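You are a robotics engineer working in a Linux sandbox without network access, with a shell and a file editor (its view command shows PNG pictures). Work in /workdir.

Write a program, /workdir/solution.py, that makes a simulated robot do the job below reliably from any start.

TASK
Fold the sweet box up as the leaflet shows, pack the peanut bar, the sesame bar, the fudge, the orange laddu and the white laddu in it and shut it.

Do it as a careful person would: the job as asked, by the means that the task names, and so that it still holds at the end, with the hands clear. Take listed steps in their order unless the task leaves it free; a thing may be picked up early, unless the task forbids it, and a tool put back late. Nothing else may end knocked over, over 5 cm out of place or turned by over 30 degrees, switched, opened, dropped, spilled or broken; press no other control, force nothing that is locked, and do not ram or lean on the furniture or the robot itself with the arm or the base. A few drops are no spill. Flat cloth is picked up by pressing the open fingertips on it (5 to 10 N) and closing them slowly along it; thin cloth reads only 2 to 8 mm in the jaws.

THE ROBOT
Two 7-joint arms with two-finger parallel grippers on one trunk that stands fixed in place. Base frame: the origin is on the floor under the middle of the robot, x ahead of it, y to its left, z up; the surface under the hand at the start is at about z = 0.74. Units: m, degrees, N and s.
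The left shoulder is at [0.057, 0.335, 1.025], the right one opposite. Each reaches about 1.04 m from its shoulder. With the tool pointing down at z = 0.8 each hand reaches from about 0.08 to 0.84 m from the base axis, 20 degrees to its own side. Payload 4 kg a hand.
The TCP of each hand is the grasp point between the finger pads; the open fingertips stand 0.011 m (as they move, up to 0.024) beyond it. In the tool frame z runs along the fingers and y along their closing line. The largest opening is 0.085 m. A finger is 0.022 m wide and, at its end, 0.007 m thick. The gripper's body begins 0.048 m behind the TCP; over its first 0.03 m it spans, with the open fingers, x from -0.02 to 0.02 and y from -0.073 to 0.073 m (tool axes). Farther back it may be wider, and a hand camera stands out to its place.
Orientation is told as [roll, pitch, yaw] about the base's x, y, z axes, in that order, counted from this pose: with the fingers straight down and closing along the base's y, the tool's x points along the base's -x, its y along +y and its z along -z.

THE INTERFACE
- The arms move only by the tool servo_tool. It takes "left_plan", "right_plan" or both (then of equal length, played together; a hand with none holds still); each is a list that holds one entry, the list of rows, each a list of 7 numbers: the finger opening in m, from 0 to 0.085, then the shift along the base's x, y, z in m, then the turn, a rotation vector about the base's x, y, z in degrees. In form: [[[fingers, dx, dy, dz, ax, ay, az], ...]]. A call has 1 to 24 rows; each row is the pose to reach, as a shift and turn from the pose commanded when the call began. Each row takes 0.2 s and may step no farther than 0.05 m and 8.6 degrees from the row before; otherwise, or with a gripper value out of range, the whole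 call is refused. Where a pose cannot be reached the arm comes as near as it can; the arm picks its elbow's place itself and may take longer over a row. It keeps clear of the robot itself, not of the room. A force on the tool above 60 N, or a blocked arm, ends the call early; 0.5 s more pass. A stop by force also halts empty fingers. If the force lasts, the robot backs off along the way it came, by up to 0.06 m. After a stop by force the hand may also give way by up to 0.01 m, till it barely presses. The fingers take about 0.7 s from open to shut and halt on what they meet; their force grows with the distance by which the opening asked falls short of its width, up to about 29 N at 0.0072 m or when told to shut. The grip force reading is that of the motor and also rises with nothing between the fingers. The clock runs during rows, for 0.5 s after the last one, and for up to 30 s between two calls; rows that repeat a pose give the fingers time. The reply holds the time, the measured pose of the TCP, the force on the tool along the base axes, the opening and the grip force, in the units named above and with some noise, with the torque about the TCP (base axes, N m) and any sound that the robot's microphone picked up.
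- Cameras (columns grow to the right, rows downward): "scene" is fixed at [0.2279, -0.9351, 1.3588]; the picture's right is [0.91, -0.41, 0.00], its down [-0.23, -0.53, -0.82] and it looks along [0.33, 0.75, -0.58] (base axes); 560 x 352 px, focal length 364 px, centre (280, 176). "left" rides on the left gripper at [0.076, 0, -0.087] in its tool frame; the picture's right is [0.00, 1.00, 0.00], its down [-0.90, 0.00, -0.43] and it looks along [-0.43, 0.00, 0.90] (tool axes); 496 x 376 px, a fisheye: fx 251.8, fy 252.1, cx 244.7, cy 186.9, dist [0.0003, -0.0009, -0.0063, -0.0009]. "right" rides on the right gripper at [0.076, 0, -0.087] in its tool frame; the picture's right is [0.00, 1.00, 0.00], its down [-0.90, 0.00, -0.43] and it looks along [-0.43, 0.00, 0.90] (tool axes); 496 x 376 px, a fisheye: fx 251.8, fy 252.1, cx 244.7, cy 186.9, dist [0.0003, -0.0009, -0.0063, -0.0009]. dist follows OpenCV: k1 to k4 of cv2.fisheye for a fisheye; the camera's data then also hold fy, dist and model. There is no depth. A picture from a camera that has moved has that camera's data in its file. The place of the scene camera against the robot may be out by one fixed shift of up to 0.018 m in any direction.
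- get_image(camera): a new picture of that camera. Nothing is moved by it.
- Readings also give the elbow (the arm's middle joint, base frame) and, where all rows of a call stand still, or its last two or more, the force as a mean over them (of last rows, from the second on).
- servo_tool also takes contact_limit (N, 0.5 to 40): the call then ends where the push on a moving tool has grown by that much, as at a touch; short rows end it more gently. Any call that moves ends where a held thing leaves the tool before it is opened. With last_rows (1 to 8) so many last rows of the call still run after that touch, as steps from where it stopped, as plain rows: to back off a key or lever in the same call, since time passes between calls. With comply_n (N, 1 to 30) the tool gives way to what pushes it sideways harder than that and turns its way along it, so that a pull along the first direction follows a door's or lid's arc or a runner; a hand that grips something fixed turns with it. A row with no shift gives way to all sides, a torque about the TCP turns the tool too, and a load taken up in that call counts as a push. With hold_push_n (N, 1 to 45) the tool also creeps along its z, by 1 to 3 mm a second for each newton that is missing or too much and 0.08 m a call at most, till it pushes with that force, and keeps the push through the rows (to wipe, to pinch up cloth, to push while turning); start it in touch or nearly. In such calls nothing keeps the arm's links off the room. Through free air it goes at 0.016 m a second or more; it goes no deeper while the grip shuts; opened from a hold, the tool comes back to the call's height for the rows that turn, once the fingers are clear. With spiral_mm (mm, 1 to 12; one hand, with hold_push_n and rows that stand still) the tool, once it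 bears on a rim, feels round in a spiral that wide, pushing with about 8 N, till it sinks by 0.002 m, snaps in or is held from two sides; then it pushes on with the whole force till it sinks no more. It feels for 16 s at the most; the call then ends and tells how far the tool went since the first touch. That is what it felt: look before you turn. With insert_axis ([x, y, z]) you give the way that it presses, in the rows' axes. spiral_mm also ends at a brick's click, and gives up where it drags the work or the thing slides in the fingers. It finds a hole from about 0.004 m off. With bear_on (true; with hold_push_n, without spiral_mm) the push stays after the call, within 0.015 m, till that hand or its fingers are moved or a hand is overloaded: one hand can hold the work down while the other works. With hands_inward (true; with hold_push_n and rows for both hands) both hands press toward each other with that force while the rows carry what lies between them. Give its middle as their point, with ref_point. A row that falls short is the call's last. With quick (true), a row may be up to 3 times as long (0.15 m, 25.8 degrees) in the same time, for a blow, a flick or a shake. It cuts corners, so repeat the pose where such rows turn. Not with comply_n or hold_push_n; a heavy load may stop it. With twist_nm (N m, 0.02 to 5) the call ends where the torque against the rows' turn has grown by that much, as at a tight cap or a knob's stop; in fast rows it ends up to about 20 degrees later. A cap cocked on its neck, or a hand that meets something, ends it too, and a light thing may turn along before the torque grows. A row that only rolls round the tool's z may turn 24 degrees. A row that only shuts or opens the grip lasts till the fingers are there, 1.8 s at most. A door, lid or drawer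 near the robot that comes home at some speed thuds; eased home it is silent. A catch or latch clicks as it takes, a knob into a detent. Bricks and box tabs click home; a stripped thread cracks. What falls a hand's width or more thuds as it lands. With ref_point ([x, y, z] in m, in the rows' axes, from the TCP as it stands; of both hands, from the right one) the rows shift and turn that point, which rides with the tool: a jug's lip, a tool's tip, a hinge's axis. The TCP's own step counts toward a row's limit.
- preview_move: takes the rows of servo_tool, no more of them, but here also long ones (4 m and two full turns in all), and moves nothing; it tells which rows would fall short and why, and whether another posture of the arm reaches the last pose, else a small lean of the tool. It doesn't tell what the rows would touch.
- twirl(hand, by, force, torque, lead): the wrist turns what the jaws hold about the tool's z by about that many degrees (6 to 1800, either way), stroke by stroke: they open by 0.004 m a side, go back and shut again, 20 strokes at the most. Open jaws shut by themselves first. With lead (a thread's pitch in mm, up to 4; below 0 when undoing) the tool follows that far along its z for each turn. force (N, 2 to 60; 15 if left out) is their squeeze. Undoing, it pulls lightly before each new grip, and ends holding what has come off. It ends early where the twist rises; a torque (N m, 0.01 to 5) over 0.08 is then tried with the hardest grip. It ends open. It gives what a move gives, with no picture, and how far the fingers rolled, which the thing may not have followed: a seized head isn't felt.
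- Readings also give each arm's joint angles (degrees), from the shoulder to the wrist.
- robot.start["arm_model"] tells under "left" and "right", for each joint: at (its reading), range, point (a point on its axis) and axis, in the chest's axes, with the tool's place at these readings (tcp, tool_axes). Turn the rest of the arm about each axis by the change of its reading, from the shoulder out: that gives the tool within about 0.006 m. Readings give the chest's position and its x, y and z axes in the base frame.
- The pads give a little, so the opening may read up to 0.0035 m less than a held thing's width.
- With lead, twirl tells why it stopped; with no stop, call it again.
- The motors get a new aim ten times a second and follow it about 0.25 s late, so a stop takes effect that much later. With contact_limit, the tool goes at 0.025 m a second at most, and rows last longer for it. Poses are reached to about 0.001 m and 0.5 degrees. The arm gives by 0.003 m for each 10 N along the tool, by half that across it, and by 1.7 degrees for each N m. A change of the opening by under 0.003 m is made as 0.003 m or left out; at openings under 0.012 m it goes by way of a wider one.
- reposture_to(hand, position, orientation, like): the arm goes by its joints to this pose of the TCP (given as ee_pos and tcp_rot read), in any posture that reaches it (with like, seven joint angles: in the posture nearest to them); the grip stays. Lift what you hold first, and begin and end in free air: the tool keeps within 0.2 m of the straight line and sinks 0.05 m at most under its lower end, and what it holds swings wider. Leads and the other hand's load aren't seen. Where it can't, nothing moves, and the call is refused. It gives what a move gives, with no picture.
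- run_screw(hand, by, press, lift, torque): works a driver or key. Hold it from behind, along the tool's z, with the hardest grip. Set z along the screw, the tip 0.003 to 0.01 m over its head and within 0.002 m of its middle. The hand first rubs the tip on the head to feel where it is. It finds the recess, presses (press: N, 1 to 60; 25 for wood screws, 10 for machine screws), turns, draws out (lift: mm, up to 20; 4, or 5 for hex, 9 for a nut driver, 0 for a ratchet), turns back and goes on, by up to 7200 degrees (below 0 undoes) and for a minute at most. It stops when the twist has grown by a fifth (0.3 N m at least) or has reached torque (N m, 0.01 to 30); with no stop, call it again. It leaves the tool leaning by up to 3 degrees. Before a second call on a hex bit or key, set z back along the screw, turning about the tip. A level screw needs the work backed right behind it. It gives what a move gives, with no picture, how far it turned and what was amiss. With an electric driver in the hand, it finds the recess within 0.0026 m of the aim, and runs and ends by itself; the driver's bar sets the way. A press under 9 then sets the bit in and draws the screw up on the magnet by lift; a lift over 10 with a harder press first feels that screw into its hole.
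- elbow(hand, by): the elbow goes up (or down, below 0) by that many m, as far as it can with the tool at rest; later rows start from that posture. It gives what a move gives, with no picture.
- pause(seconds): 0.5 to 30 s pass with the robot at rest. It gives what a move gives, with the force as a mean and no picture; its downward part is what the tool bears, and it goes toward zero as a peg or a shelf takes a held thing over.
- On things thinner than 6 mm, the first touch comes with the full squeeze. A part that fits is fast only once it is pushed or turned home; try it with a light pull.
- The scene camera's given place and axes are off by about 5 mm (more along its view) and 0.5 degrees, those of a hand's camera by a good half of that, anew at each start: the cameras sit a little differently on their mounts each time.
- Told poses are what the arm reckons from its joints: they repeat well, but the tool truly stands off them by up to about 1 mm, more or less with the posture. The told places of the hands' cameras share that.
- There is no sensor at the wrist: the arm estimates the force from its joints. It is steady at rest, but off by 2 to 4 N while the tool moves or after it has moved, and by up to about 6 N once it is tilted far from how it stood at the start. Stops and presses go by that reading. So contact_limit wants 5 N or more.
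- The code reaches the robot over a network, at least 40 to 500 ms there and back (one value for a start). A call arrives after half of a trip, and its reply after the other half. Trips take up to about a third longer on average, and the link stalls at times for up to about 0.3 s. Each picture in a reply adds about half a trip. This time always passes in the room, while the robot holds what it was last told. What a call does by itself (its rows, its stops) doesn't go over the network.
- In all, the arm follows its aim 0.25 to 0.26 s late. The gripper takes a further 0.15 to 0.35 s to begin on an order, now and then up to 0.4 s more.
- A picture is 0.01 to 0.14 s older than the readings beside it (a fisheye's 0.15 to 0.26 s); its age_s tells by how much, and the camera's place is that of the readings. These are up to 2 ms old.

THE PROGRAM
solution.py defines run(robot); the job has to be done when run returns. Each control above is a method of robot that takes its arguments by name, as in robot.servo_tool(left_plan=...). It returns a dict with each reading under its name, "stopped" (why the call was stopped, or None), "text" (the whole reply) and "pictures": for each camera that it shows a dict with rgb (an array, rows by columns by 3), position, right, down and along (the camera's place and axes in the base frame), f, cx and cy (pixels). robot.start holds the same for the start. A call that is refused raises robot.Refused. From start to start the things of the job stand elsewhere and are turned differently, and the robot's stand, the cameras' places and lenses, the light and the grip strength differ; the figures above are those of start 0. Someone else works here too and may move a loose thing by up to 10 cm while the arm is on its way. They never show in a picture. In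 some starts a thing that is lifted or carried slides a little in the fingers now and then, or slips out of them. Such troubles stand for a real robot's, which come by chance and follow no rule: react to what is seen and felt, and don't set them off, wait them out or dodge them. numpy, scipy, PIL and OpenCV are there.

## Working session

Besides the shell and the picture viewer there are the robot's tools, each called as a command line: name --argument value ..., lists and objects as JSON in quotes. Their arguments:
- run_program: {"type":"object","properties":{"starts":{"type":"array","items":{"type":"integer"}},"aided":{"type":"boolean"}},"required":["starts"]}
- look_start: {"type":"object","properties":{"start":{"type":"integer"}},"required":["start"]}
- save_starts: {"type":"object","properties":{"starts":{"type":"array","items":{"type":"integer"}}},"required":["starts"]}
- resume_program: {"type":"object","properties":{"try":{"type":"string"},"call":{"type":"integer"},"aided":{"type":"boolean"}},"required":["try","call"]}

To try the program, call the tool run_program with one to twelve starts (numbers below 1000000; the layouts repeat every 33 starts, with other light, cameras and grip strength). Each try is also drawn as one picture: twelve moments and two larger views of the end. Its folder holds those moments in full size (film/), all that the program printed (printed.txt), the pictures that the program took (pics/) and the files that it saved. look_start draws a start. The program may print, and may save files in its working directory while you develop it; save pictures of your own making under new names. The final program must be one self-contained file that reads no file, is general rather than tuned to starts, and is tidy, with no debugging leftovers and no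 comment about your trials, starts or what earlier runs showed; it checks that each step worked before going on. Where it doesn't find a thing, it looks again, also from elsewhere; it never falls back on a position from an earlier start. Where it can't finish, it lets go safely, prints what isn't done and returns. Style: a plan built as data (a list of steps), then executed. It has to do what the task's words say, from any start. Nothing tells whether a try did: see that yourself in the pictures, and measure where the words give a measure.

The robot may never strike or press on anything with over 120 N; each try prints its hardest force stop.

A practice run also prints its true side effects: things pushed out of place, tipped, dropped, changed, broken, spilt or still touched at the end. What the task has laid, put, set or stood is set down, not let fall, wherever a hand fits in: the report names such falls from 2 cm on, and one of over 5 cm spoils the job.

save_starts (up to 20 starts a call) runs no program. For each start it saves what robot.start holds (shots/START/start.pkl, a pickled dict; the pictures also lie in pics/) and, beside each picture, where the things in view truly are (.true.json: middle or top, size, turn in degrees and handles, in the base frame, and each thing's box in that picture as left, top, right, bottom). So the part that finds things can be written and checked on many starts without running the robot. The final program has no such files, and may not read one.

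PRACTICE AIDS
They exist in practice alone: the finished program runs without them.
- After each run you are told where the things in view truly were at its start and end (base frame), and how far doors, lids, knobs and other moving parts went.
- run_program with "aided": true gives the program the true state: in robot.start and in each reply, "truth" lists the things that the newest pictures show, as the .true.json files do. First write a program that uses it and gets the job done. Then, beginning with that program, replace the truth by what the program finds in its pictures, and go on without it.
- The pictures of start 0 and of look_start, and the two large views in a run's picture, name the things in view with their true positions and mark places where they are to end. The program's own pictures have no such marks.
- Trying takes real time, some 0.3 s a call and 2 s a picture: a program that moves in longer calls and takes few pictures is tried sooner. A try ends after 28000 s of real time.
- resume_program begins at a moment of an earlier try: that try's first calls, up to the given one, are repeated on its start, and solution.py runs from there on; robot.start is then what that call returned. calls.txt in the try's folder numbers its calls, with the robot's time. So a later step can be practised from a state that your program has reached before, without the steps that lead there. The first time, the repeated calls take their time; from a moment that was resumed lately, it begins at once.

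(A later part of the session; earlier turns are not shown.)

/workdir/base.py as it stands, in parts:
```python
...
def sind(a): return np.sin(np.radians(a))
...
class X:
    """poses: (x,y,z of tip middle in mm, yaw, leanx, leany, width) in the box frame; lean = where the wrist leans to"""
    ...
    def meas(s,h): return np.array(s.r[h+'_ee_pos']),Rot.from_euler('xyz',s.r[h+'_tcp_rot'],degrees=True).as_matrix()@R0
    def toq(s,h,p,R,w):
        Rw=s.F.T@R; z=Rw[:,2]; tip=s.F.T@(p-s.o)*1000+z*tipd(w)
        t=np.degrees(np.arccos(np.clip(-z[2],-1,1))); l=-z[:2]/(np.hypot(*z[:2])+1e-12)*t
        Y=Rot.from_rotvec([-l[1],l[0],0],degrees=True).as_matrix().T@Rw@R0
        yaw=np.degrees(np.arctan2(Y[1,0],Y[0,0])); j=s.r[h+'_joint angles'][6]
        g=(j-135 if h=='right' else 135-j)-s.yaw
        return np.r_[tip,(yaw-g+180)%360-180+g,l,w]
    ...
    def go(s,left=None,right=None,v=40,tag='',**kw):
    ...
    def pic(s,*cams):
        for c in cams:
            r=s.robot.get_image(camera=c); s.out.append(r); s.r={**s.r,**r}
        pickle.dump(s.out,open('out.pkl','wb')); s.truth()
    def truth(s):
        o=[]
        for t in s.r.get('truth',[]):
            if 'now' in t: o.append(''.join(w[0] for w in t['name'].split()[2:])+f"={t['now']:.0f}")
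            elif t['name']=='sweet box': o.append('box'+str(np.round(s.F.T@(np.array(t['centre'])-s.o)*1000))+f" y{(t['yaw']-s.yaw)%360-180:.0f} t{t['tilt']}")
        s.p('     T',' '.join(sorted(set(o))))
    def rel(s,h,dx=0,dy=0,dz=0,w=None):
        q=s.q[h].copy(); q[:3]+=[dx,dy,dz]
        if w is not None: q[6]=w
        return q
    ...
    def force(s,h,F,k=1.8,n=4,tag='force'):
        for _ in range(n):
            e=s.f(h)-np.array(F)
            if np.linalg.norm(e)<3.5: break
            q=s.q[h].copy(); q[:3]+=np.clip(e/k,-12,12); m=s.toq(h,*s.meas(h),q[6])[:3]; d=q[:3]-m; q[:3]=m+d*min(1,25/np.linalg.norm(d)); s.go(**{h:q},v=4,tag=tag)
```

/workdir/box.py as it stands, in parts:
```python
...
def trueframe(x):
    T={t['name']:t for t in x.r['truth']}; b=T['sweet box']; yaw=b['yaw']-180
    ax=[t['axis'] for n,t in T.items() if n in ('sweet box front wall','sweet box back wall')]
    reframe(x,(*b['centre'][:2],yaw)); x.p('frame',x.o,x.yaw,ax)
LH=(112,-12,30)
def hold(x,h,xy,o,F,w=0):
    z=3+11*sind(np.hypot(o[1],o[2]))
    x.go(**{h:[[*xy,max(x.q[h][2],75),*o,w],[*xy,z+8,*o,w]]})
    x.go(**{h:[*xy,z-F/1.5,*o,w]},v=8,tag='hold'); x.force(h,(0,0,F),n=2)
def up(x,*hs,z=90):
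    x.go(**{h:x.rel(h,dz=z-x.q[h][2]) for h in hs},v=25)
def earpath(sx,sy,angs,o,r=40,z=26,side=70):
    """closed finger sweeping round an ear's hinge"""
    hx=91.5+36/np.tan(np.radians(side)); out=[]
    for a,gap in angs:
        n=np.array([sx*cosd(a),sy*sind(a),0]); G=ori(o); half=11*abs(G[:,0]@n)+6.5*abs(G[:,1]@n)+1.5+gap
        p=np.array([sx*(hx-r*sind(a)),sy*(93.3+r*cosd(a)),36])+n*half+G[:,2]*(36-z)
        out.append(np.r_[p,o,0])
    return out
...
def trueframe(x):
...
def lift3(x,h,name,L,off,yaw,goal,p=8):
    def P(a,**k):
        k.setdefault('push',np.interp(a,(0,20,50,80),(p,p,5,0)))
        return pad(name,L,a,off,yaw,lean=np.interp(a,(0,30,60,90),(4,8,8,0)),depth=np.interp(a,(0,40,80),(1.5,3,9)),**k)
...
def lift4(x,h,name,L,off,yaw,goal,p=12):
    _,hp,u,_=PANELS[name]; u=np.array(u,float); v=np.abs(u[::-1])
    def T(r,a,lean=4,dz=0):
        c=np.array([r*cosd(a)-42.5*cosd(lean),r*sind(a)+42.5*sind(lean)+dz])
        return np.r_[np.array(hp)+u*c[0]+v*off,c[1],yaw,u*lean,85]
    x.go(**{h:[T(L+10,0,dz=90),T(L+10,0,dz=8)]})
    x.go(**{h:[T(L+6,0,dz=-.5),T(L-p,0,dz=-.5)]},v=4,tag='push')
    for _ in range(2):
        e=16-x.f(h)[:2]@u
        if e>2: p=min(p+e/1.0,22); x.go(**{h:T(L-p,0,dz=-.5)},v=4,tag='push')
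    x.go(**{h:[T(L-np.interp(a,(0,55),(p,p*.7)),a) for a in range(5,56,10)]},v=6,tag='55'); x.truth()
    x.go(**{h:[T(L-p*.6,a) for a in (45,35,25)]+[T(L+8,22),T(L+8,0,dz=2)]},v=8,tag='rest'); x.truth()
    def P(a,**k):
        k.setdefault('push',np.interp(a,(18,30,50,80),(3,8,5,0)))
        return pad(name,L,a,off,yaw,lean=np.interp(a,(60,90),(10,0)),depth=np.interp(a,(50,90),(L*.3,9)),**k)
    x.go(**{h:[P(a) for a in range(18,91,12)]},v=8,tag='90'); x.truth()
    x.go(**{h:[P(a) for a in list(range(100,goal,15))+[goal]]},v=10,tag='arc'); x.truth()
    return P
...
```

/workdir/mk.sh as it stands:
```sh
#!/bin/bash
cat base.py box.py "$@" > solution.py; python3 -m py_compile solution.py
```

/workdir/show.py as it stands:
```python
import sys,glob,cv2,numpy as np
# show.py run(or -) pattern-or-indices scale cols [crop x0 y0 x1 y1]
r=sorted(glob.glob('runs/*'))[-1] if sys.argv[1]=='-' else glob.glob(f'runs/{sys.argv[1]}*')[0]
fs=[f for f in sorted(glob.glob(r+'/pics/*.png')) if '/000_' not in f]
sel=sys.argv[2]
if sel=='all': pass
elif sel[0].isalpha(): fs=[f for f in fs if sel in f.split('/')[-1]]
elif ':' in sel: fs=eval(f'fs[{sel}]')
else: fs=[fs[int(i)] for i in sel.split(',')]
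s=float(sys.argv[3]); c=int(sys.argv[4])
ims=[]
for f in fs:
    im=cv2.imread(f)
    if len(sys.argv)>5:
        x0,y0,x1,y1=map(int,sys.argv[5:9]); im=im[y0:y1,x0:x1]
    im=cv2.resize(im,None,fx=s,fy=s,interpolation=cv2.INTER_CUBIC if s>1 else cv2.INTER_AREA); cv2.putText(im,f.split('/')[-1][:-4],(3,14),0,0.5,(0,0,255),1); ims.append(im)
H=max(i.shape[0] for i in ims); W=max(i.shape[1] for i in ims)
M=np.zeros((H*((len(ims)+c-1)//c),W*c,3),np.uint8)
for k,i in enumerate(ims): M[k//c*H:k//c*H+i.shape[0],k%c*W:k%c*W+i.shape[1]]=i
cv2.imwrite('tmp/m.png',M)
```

resume_program --try "024_start0" --call 179 --aided true

```text
start 0: the program ran to its end; ended at 351 s after 26 calls; force stops 0; side effects: wj box is still touched; picture: runs/026_start0/film.png
truly, at the start (base frame, m): sweet box middle [0.576, -0.261, 0.741], turned -168.0 degrees; peanut bar middle [0.748, 0.195, 0.75], turned -121.0 degrees; sweet box inside top [0.576, -0.262, 0.743], turned -168.0 degrees; sesame bar middle [0.549, 0.277, 0.75], turned 161.0 degrees; fudge middle [0.521, 0.137, 0.751], turned 123.0 degrees; orange laddu middle [0.523, 0.026, 0.756], turned -5.0 degrees; white laddu middle [0.687, 0.113, 0.756], turned 163.0 degrees; sweet box front wall middle [0.551, -0.141, 0.741], turned to -0.0 degrees (shut 90.0, open 0.0); sweet box right front ear middle [0.437, -0.165, 0.741], turned to -0.0 degrees (shut 90.0, open 0.0); sweet box wall top middle [0.545, -0.113, 0.741], turned to -0.0 degrees (shut 90.0, open 0.0); sweet box right side middle [0.461, -0.285, 0.741], turned to 0.0 degrees (shut 90.0, open 0.0); sweet box inner wall middle [0.539, -0.085, 0.741], turned to 0.0 degrees (shut 90.0, open 0.0); sweet box left front ear middle [0.666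, -0.117, 0.741], turned to -0.0 degrees (shut 90.0, open 0.0); sweet box left side middle [0.691, -0.237, 0.741], turned to 0.0 degrees (shut 90.0, open 0.0); sweet box back wall middle [0.601, -0.38, 0.741], turned to -0.0 degrees (shut 90.0, open 0.0); sweet box right back ear middle [0.486, -0.404, 0.741], turned to 0.0 degrees (shut 90.0, open 0.0)
truly, at the end (base frame, m): sweet box middle [0.538, -0.127, 0.741], turned 180.0 degrees; peanut bar middle [0.748, 0.195, 0.75], turned -121.0 degrees; sweet box inside top [0.538, -0.129, 0.743], turned 180.0 degrees; sesame bar middle [0.549, 0.277, 0.75], turned 161.0 degrees; fudge middle [0.521, 0.137, 0.751], turned 123.0 degrees; orange laddu middle [0.523, 0.026, 0.756], turned -5.0 degrees; white laddu middle [0.687, 0.113, 0.756], turned 163.0 degrees; sweet box inner wall middle [0.538, -0.037, 0.769], turned to 99.4 degrees (shut 90.0, open 0.0); sweet box left side middle [0.63, -0.127, 0.767], turned to 88.6 degrees (shut 90.0, open 0.0); sweet box front wall middle [0.538, -0.03, 0.767], turned to 89.5 degrees (shut 90.0, open 0.0); sweet box wall top middle [0.538, -0.033, 0.793], turned to 79.7 degrees (shut 90.0, open 0.0); sweet box right side middle [0.446, -0.127, 0.767], turned to 88.6 degrees (shut 90.0, open 0.0); sweet box left front ear middle [0.601, -0.034, 0.768], turned to 89.9 degrees (shut 90.0, open 0.0); sweet box left back ear middle [0.603, -0.227, 0.768], turned to 75.6 degrees (shut 90.0, open 0.0); sweet box right back ear middle [0.474, -0.226, 0.768], turned to 76.9 degrees (shut 90.0, open 0.0); sweet box back wall middle [0.538, -0.249, 0.744], turned to 4.8 degrees (shut 90.0, open 0.0)
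truly, parts that move: sweet box front wall turns from 90 (shut) to 0 (open) degrees: -0 at the start, -0 to 89.5 on the way, 89.5 at the end; sweet box right front ear turns from 90 (shut) to 0 (open) degrees: -0 at the start, -0 to 90 on the way, 89.9 at the end; sweet box wall top turns from 90 (shut) to 0 (open) degrees: -0 at the start, -0 to 84.1 on the way, 79.7 at the end; sweet box right side turns from 90 (shut) to 0 (open) degrees: 0 at the start, 0 to 88.9 on the way, 88.6 at the end; sweet box inner wall turns from 90 (shut) to 0 (open) degrees: 0 at the start, 0 to 99.4 on the way, 99.4 at the end; sweet box left front ear turns from 90 (shut) to 0 (open) degrees: -0 at the start, -0 to 90.1 on the way, 89.9 at the end; sweet box left side turns from 90 (shut) to 0 (open) degrees: 0 at the start, 0 to 89.2 on the way, 88.6 at the end; sweet box back wall turns from 90 (shut) to 0 (open) degrees: -0 at the start, -0 to 26.1 on the way, 4.8 at the end
```

```bash
cd /workdir && ./lg | grep -v '^ t=\|^force' | sed -E 's/ (lfe|rfe|ls|rs|fw|iw|wt)=[-0-9]+//g';  tail -1 runs/026*/calls.txt; python3 show.py - -2: 0.8 3
```

```text
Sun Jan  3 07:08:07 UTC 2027
## /workdir/runs/026_start0
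hold t=306 L 22.2 -202.6 8.8 |120 -19 33 w0.0 fl(-6 6 19) fr(1 -1 -1)
frame [ 0.5436 -0.1278] -1.5 6
push t=314 fl(1 2 21) R -81.9 -270.4 2.1 |-270 -3 0 w85.7 fr(-11 -4 4)
push t=315 fl(5 2 20) R -77.7 -271.2 2.0 |-270 -3 0 w85.7 fr(-13 -4 3)
push t=316 fl(5 2 20) R -75.4 -271.4 1.9 |-270 -2 0 w85.7 fr(-14 -5 3)
55 t=317 fl(6 2 20) R -69.0 -271.1 22.6 |-270 -3 0 w85.7 fr(-13 -4 -1)
     T box[0. 2. 2.] y2 t0 lbe=75 lf=41 llw=88 rbe=77 rlw=28
rest t=320 fl(5 2 21) R -94.4 -269.8 4.6 |-270 -4 0 w85.1 fr(1 0 0)
     T box[0. 2. 2.] y2 t0 lbe=75 lf=41 llw=88 rbe=77 rlw=9
90 t=322 fl(5 2 21) R -45.5 -269.6 33.9 |-270 0 0 w85.1 fr(1 0 -1)
     T box[0. 2. 2.] y2 t0 lbe=75 lf=41 llw=88 rbe=77 rlw=9
arc t=324 fl(5 2 21) R -12.4 -269.2 8.5 |-270 0 0 w85.1 fr(2 -1 0)
     T box[0. 2. 2.] y2 t0 lbe=75 lf=41 llw=88 rbe=77 rlw=9
crease t=325 fl(5 2 21) R -12.2 -269.6 2.5 |-270 0 0 w85.1 fr(2 -1 2)
     T box[0. 2. 2.] y2 t0 lbe=75 lf=41 llw=88 rbe=77 rlw=9
back t=327 fl(6 2 20) R -57.5 -269.8 34.1 |-270 -7 0 w85.1 fr(-1 -1 0)
     T box[0. 2. 2.] y2 t0 lbe=75 lf=41 llw=88 rbe=77 rlw=9
hold t=332 L 0.8 -0.0 8.8 |90 0 35 w0.0 fl(-4 2 14) fr(1 0 -1)
     T box[-6.  4.  1.] y1 t0 lbe=75 rbe=77 rlw=9
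frame [ 0.5378 -0.1241] 0.0 6
pinch t=338 fl(-2 1 15) R -0.1 -342.4 22.9 |-180 0 -30 w2.9 fr(2 1 0)
     T box[0. 0. 1.] y0 t0 lbe=75 lf=59 rbe=77
90 t=346 fl(-5 4 31) R 0.0 -82.4 252.1 |-180 1 40 w3.2 fr(2 -8 -12)
     T box[ 0. -2. 15.] y0 t8 bw=24 l=72 lbe=79 lf=25 rbe=79
45 t=349 fl(1 -4 16) R 0.2 -249.3 200.2 |-180 0 3 w2.9 fr(1 4 -7)
free t=351 fl(1 -5 14) R 0.1 -249.2 247.2 |-180 0 3 w40.0 fr(1 -1 -1)
     T box[ 0. -3.  1.] y0 t0 lbe=76 rbe=77
205 350.9 s get_image
```

View /workdir/tmp/m.png

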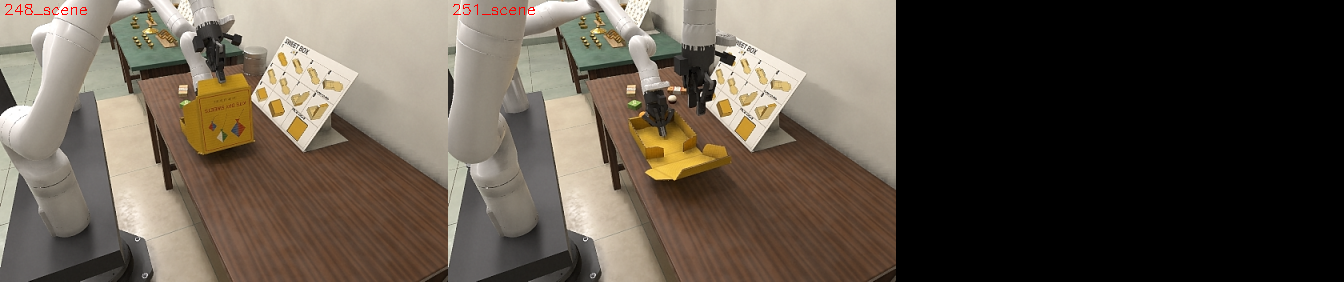

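```bash
cd /workdir
python3 - <<'EOF'
s=open('box.py').read()
a=s.index("    x.go(**{h:[T(L-np.interp(a,(0,55)"); b=s.index("    def P(a,**k):\n        k.setdefault('push',np.interp(a,(18")
s=s[:a]+"""    sh=L-42.5-(x.toq(h,*x.meas(h),85)[:2]-hp)@u; x.p('shift',sh); U=np.r_[u,0,0,0,0,0]
    E=lambda a:T(L,a,dz=-.4*(p-sh)*sind(a))-U*(sh+(p-sh)*np.interp(a,(20,60),(1,.6)))
    x.go(**{h:[E(a) for a in range(10,61,10)]},v=6,tag='60'); x.truth()
    x.go(**{h:[E(45),E(30),T(L+8,25),T(L+8,0,dz=1)]},v=8,tag='rest'); x.truth(); trueframe(x)
"""+s[b:]
s=s.replace("x.go(**{h:[P(a) for a in range(18,91,12)]},v=8,tag='90')","x.go(**{h:[T(L-2,0,10,1)]+[P(a) for a in range(18,91,12)]},v=8,tag='90')")
s=s.replace("def hold(x,h,xy,o,F,w=0):","def hold(x,h,xy,o,F,w=0,lat=(0,0)):").replace("x.force(h,(0,0,F),n=2)","x.force(h,(*lat,F),n=2)")
open('box.py','w').write(s)
EOF
cat > e3.py <<'EOF'
def run(robot):
    x=X(robot); LL=(120,-18,32)
    hold(x,'left',(20,-200),LL,28,lat=(6,0)); trueframe(x)
    P=lift4(x,'right','wing-',41.2,-270,-270,170)
    x.go(right=x.rel('right',dz=-8),v=4,tag='crease'); x.truth()
    x.go(right=[P(a) for a in range(150,60,-20)],v=15,tag='back'); x.truth(); up(x,'left','right',z=110)
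    hold(x,'left',(0,10),(90,0,35),15); x.pic('scene'); trueframe(x)
    o=(-180,0,-10)
    for sx in (-1,1):
        p=earpath(sx,-1,[(a,0) for a in range(45,181,15)],o,side=90)
        x.go(right=[p[0]+[0,0,60,0,0,0,0],p[0]])
        x.go(right=p[1:],v=13,tag='ear'); x.truth()
        x.go(right=p[-2:0:-2]+[p[1]+[0,0,60,0,0,0,0]],v=25,tag='back'); x.truth()
    F=flappinch
    x.go(right=[F(0,0,60,50,depth=-70),F(0,0,60,40,depth=16)]+[F(0,0,60,0,depth=18)]*2,tag='pinch'); x.truth()
    x.go(right=[F(b,0,np.interp(b,(0,90),(60,40)),0,depth=18) for b in range(6,91,6)],v=25,tag='90'); x.pic('scene')
    x.go(right=[F(b,0,45,0,depth=18) for b in range(84,44,-6)],v=25,tag='45')
    x.go(right=[F(48,0,45,40,depth=18)]*4+[F(48,0,45,40,depth=-30)],tag='free'); x.pic('scene')
EOF
./mk.sh e3.py
```

```text
(no output)
```

resume_program --try "024_start0" --call 179 --aided true

```text
start 0: the program ran to its end; ended at 366 s after 32 calls; force stops 0; side effects: wj box is still touched; picture: runs/027_start0/film.png
truly, at the start (base frame, m): sweet box middle [0.576, -0.261, 0.741], turned -168.0 degrees; peanut bar middle [0.748, 0.195, 0.75], turned -121.0 degrees; sweet box inside top [0.576, -0.262, 0.743], turned -168.0 degrees; sesame bar middle [0.549, 0.277, 0.75], turned 161.0 degrees; fudge middle [0.521, 0.137, 0.751], turned 123.0 degrees; orange laddu middle [0.523, 0.026, 0.756], turned -5.0 degrees; white laddu middle [0.687, 0.113, 0.756], turned 163.0 degrees; sweet box front wall middle [0.551, -0.141, 0.741], turned to -0.0 degrees (shut 90.0, open 0.0); sweet box right front ear middle [0.437, -0.165, 0.741], turned to -0.0 degrees (shut 90.0, open 0.0); sweet box wall top middle [0.545, -0.113, 0.741], turned to -0.0 degrees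 (shut 90.0, open 0.0); sweet box right side middle [0.461, -0.285, 0.741], turned to 0.0 degrees (shut 90.0, open 0.0); sweet box inner wall middle [0.539, -0.085, 0.741], turned to 0.0 degrees (shut 90.0, open 0.0); sweet box left front ear middle [0.666, -0.117, 0.741], turned to -0.0 degrees (shut 90.0, open 0.0); sweet box left side middle [0.691, -0.237, 0.741], turned to 0.0 degrees (shut 90.0, open 0.0); sweet box back wall middle [0.601, -0.38, 0.741], turned to -0.0 degrees (shut 90.0, open 0.0); sweet box right back ear middle [0.486, -0.404, 0.741], turned to 0.0 degrees (shut 90.0, open 0.0)
truly, at the end (base frame, m): sweet box middle [0.538, -0.125, 0.741], turned -179.0 degrees; peanut bar middle [0.748, 0.195, 0.75], turned -121.0 degrees; sweet box inside top [0.538, -0.127, 0.743], turned -179.0 degrees; sesame bar middle [0.549, 0.277, 0.75], turned 161.0 degrees; fudge middle [0.521, 0.137, 0.751], turned 123.0 degrees; white laddu middle [0.687, 0.113, 0.756], turned 163.0 degrees; sweet box inner wall middle [0.536, -0.036, 0.768], turned to 95.1 degrees (shut 90.0, open 0.0); sweet box front wall middle [0.536, -0.028, 0.767], turned to 89.5 degrees (shut 90.0, open 0.0); sweet box wall top middle [0.536, -0.032, 0.793], turned to 84.1 degrees (shut 90.0, open 0.0); sweet box left side middle [0.63, -0.124, 0.767], turned to 88.8 degrees (shut 90.0, open 0.0); sweet box left front ear middle [0.599, -0.031, 0.768], turned to 89.6 degrees (shut 90.0, open 0.0); sweet box right side middle [0.446, -0.127, 0.767], turned to 88.9 degrees (shut 90.0, open 0.0); sweet box left back ear middle [0.603, -0.218, 0.768], turned to 88.8 degrees (shut 90.0, open 0.0); sweet box right back ear middle [0.476, -0.22, 0.768], turned to 88.7 degrees (shut 90.0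, open 0.0); sweet box back wall middle [0.54, -0.246, 0.751], turned to 22.4 degrees (shut 90.0, open 0.0); sweet box lid flap middle [0.544, -0.448, 0.846], turned to 45.4 degrees (shut 90.0, open 0.0)
truly, parts that move: sweet box front wall turns from 90 (shut) to 0 (open) degrees: -0 at the start, -0 to 89.5 on the way, 89.5 at the end; sweet box right front ear turns from 90 (shut) to 0 (open) degrees: -0 at the start, -0 to 89.6 on the way, 89.6 at the end; sweet box wall top turns from 90 (shut) to 0 (open) degrees: -0 at the start, -0 to 84.1 on the way, 84.1 at the end; sweet box right side turns from 90 (shut) to 0 (open) degrees: 0 at the start, 0 to 88.9 on the way, 88.9 at the end; sweet box inner wall turns from 90 (shut) to 0 (open) degrees: 0 at the start, 0 to 95.1 on the way, 95.1 at the end; sweet box left front ear turns from 90 (shut) to 0 (open) degrees: -0 at the start, -0 to 89.6 on the way, 89.6 at the end; sweet box left side turns from 90 (shut) to 0 (open) degrees: 0 at the start, 0 to 89.2 on the way, 88.8 at the end; sweet box back wall turns from 90 (shut) to 0 (open) degrees: -0 at the start, -0 to 83.1 on the way, 22.4 at the end
```

```bash
cd /workdir && ./lg | grep -v '^ t=\|^force' | sed -E 's/ (lfe|rfe|ls|rs|fw|iw|wt)=[-0-9]+//g';  tail -1 runs/027*/calls.txt; python3 show.py - -2: 0.8 3
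```

```text
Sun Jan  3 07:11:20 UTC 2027
## /workdir/runs/027_start0
hold t=305 L 22.2 -202.9 8.9 |120 -19 33 w0.0 fl(-6 5 18) fr(1 -1 -1)
frame [ 0.5437 -0.1284] -1.5 6
push t=313 fl(4 1 20) R -82.8 -270.5 2.2 |-270 -3 0 w85.7 fr(-13 -5 4)
push t=314 fl(5 2 20) R -80.7 -271.1 2.0 |-270 -3 0 w85.7 fr(-13 -4 4)
push t=315 fl(6 2 20) R -78.1 -271.5 1.9 |-270 -3 0 w85.7 fr(-15 -5 5)
shift 7.432227726508103
60 t=318 fl(6 2 20) R -58.9 -271.1 36.3 |-270 -3 0 w85.7 fr(-13 -3 6)
     T box[-1.  2.  2.] y3 t0 lbe=75 lf=41 llw=88 rbe=77 rlw=53
rest t=320 fl(5 2 20) R -93.6 -269.8 4.0 |-270 -4 0 w85.1 fr(2 -2 0)
     T box[-2.  2.  2.] y3 t0 lbe=75 lf=41 llw=88 rbe=77 rlw=24
frame [ 0.5424 -0.1256] 0.8 6
90 t=323 fl(5 1 20) R -48.1 -269.6 32.3 |-270 0 0 w85.1 fr(-3 -1 -2)
     T box[-0. -0.  2.] y0 t0 lbe=75 lf=41 llw=88 rbe=77 rlw=87
arc t=325 fl(5 1 20) R -13.2 -269.4 11.3 |-270 0 0 w85.1 fr(0 -1 4)
     T box[-0. -0.  2.] y0 t0 lbe=75 lf=41 llw=88 rbe=77 rlw=163
crease t=326 fl(5 1 20) R -12.5 -269.8 6.2 |-270 0 0 w85.7 fr(-1 -1 9)
     T box[-0. -0.  2.] y0 t0 lbe=75 lf=41 llw=88 rbe=77 rlw=172
back t=328 fl(5 2 21) R -57.2 -270.5 34.8 |-270 -7 0 w85.1 fr(2 0 -1)
     T box[-0. -0.  2.] y0 t0 lbe=75 lf=41 llw=88 rbe=77 rlw=89
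hold t=334 L 0.7 9.2 8.9 |90 0 35 w0.0 fl(-5 2 14) fr(1 1 -1)
     T box[-6.  1.  1.] y-1 t0 lbe=75 lf=41 rbe=77 rlw=89
frame [ 0.5358 -0.1248] -0.1 6
ear t=341 fl(-3 2 16) R -75.2 -52.6 27.1 |-180 0 -10 w0.0 fr(7 -2 -2)
     T box[-1.  1.  1.] y-1 t0 lbe=75 rbe=172 rlw=89
back t=343 fl(-3 2 16) R -63.0 -122.1 86.9 |-180 0 -10 w0.0 fr(1 0 -1)
     T box[-2.  1.  1.] y-1 t0 lbe=75 rbe=89 rlw=89
ear t=347 fl(-1 1 14) R 76.4 -51.7 26.5 |-180 1 -10 w0.0 fr(-5 -3 1)
     T box[ 2. -0.  1.] y1 t0 lbe=172 llw=88 rbe=89
back t=349 fl(-1 1 14) R 62.5 -122.3 86.7 |-180 0 -10 w0.0 fr(0 0 -1)
     T box[ 2. -0.  1.] y1 t0 lbe=89 llw=88 rbe=89
pinch t=353 fl(0 -1 12) R -0.6 -342.7 22.7 |-180 0 -30 w3.2 fr(1 1 -1)
     T box[ 2. -0.  1.] y1 t0 lbe=89 lf=60 rbe=89 rlw=89
90 t=360 fl(1 -2 12) R -1.5 -81.3 253.6 |-180 0 40 w3.2 fr(-3 -3 -2)
     T box[ 3. -1.  2.] y1 t0 bw=83 l=9 lbe=89 lf=38 rbe=89
45 t=363 fl(0 -1 13) R -0.2 -252.2 199.7 |-180 0 3 w3.2 fr(1 -4 1)
free t=365 fl(0 -1 12) R -0.3 -249.5 247.7 |-180 0 3 w40.0 fr(0 -1 0)
     T box[ 2. -0.  1.] y1 t0 bw=22 lbe=89 rbe=89
211 365.3 s get_image
```

View /workdir/tmp/m.png

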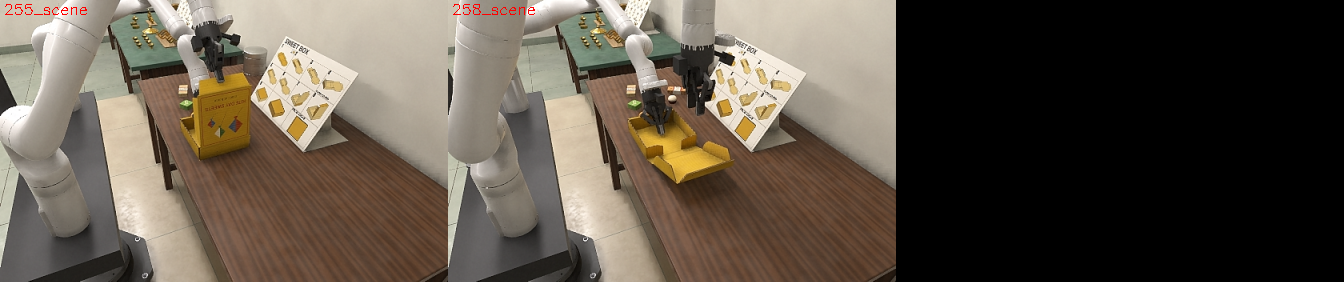

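```bash
cd /workdir && cat base.py
```

```text
import numpy as np, pickle
from scipy.spatial.transform import Rotation as Rot
R0=np.diag([-1.,1,-1]); HANDS=('left','right')
def rx(a): return Rot.from_euler('x',a,degrees=True).as_matrix()
def ry(a): return Rot.from_euler('y',a,degrees=True).as_matrix()
def rz(a): return Rot.from_euler('z',a,degrees=True).as_matrix()
def sind(a): return np.sin(np.radians(a))
def cosd(a): return np.cos(np.radians(a))
def tipd(w): return np.sqrt(57.5**2-(37-(85.4-w)/2)**2)-33
class X:
    """poses: (x,y,z of tip middle in mm, yaw, leanx, leany, width) in the box frame; lean = where the wrist leans to"""
    def __init__(s,robot,frame=None):
        s.robot=robot; s.r=robot.start; s.out=[]; s.log=open('log.txt','w')
        if frame is None:
            b=[t for t in s.r['truth'] if t['name']=='sweet box'][0]; frame=(*b['centre'][:2],b['yaw']-180)
        s.o=np.array([frame[0],frame[1],0.74]); s.yaw=(frame[2]+180)%360-180; s.F=rz(s.yaw)
        s.cmd={}; s.q={}
        for h in HANDS: s.sync(h)
    def p(s,*a): print(*a,file=s.log,flush=True)
    def meas(s,h): return np.array(s.r[h+'_ee_pos']),Rot.from_euler('xyz',s.r[h+'_tcp_rot'],degrees=True).as_matrix()@R0
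    def toq(s,h,p,R,w):
        Rw=s.F.T@R; z=Rw[:,2]; tip=s.F.T@(p-s.o)*1000+z*tipd(w)
        t=np.degrees(np.arccos(np.clip(-z[2],-1,1))); l=-z[:2]/(np.hypot(*z[:2])+1e-12)*t
        Y=Rot.from_rotvec([-l[1],l[0],0],degrees=True).as_matrix().T@Rw@R0
        yaw=np.degrees(np.arctan2(Y[1,0],Y[0,0])); j=s.r[h+'_joint angles'][6]
        g=(j-135 if h=='right' else 135-j)-s.yaw
        return np.r_[tip,(yaw-g+180)%360-180+g,l,w]
    def fromq(s,q):
        Rw=Rot.from_rotvec([-q[5],q[4],0],degrees=True).as_matrix()@rz(q[3])@R0
        return s.o+s.F@(q[:3]-Rw[:,2]*tipd(q[6]))/1000,s.F@Rw
    def sync(s,h):
        w=s.q[h][6] if h in s.q else min(85,max(0,s.r[h+'_width']*1000))
        if w<1.5: w=0
        s.cmd[h]=s.meas(h); s.q[h]=s.toq(h,*s.cmd[h],w)
    def go(s,left=None,right=None,v=40,tag='',**kw):
        P={h:np.atleast_2d(np.array(p,float)) for h,p in (('left',left),('right',right)) if p is not None}
        n=max(len(p) for p in P.values()); seq={h:[] for h in P}
        for i in range(n):
            A={h:(seq[h][-1] if seq[h] else s.q[h]) for h in P}; B={h:P[h][min(i,len(P[h])-1)] for h in P}
            m=1
            for h in P:
                d=B[h]-A[h]
                m=max(m,np.linalg.norm(d[:3])/v,np.linalg.norm(s.fromq(B[h])[0]-s.fromq(A[h])[0])/0.045,(abs(d[3])+np.hypot(d[4],d[5]))/8.3)
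            m=int(np.ceil(m-1e-6))
            for h in P: seq[h]+=[A[h]+(B[h]-A[h])*(k+1)/m for k in range(m)]
        N=len(seq[h])
        for k in range(0,N,24):
            plans={}
            for h in P:
                p0,Ra=s.cmd[h]; rows=[]
                for q in seq[h][k:k+24]:
                    p,R=s.fromq(q); rows.append([float(x) for x in (np.clip(q[6]/1000,0,0.085),*(p-p0),*Rot.from_matrix(R@Ra.T).as_rotvec(degrees=True))])
                plans[h+'_plan']=[rows]; s.cmd[h]=(p,R); s.q[h]=q
            s.r=s.robot.servo_tool(**plans,**kw)
            s.extra()
            if s.r['stopped'] or 'out of reach' in s.r['text']:
                for h in (HANDS if s.r['stopped'] else P): s.sync(h)
                s.rep(tag,P)
                if 'left the tool' not in s.r['text']: raise RuntimeError('stop')
                break
        s.rep(tag,P)
    def extra(s):
        for l in s.r['text'].split('\n'):
            if not l.startswith(('t:','left_','right_','chest','stops so')) and 'joints allow' not in l: s.p('   !!',l)
    def rep(s,tag,P=HANDS):
        o=f"{tag} t={s.r['t']:.0f}"
        for h in HANDS:
            q=s.toq(h,*s.meas(h),s.r[h+'_width']*1000); f=s.F.T@s.r[h+'_contact_force']
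            if h in P: o+=f" {h[0].upper()} "+' '.join(f'{x:.1f}' for x in q[:3])+' |'+' '.join(f'{x:.0f}' for x in q[3:6])+f' w{q[6]:.1f}'
            o+=f" f{h[0]}("+' '.join(f'{x:.0f}' for x in f)+')'
        s.p(o)
    def pic(s,*cams):
        for c in cams:
            r=s.robot.get_image(camera=c); s.out.append(r); s.r={**s.r,**r}
        pickle.dump(s.out,open('out.pkl','wb')); s.truth()
    def truth(s):
        o=[]
        for t in s.r.get('truth',[]):
            if 'now' in t: o.append(''.join(w[0] for w in t['name'].split()[2:])+f"={t['now']:.0f}")
            elif t['name']=='sweet box': o.append('box'+str(np.round(s.F.T@(np.array(t['centre'])-s.o)*1000))+f" y{(t['yaw']-s.yaw)%360-180:.0f} t{t['tilt']}")
        s.p('     T',' '.join(sorted(set(o))))
    def rel(s,h,dx=0,dy=0,dz=0,w=None):
        q=s.q[h].copy(); q[:3]+=[dx,dy,dz]
        if w is not None: q[6]=w
        return q
    def f(s,h): return s.F.T@s.r[h+'_contact_force']
    def press(s,h,d,F,k=1.6,n=4,tag='press'):
        d=np.array(d,float)
        for _ in range(n):
            e=F+s.f(h)@d
            if abs(e)<max(1.5,0.12*F): break
            q=s.q[h].copy(); q[:3]+=d*np.clip(e/k,-10,10); s.go(**{h:q},v=4,tag=tag)
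    def ang(s,n): return ([t['now'] for t in s.r['truth'] if t['name']=='sweet box '+n]+[None])[0]
    def force(s,h,F,k=1.8,n=4,tag='force'):
        for _ in range(n):
            e=s.f(h)-np.array(F)
            if np.linalg.norm(e)<3.5: break
            q=s.q[h].copy(); q[:3]+=np.clip(e/k,-12,12); m=s.toq(h,*s.meas(h),q[6])[:3]; d=q[:3]-m; q[:3]=m+d*min(1,25/np.linalg.norm(d)); s.go(**{h:q},v=4,tag=tag)
```

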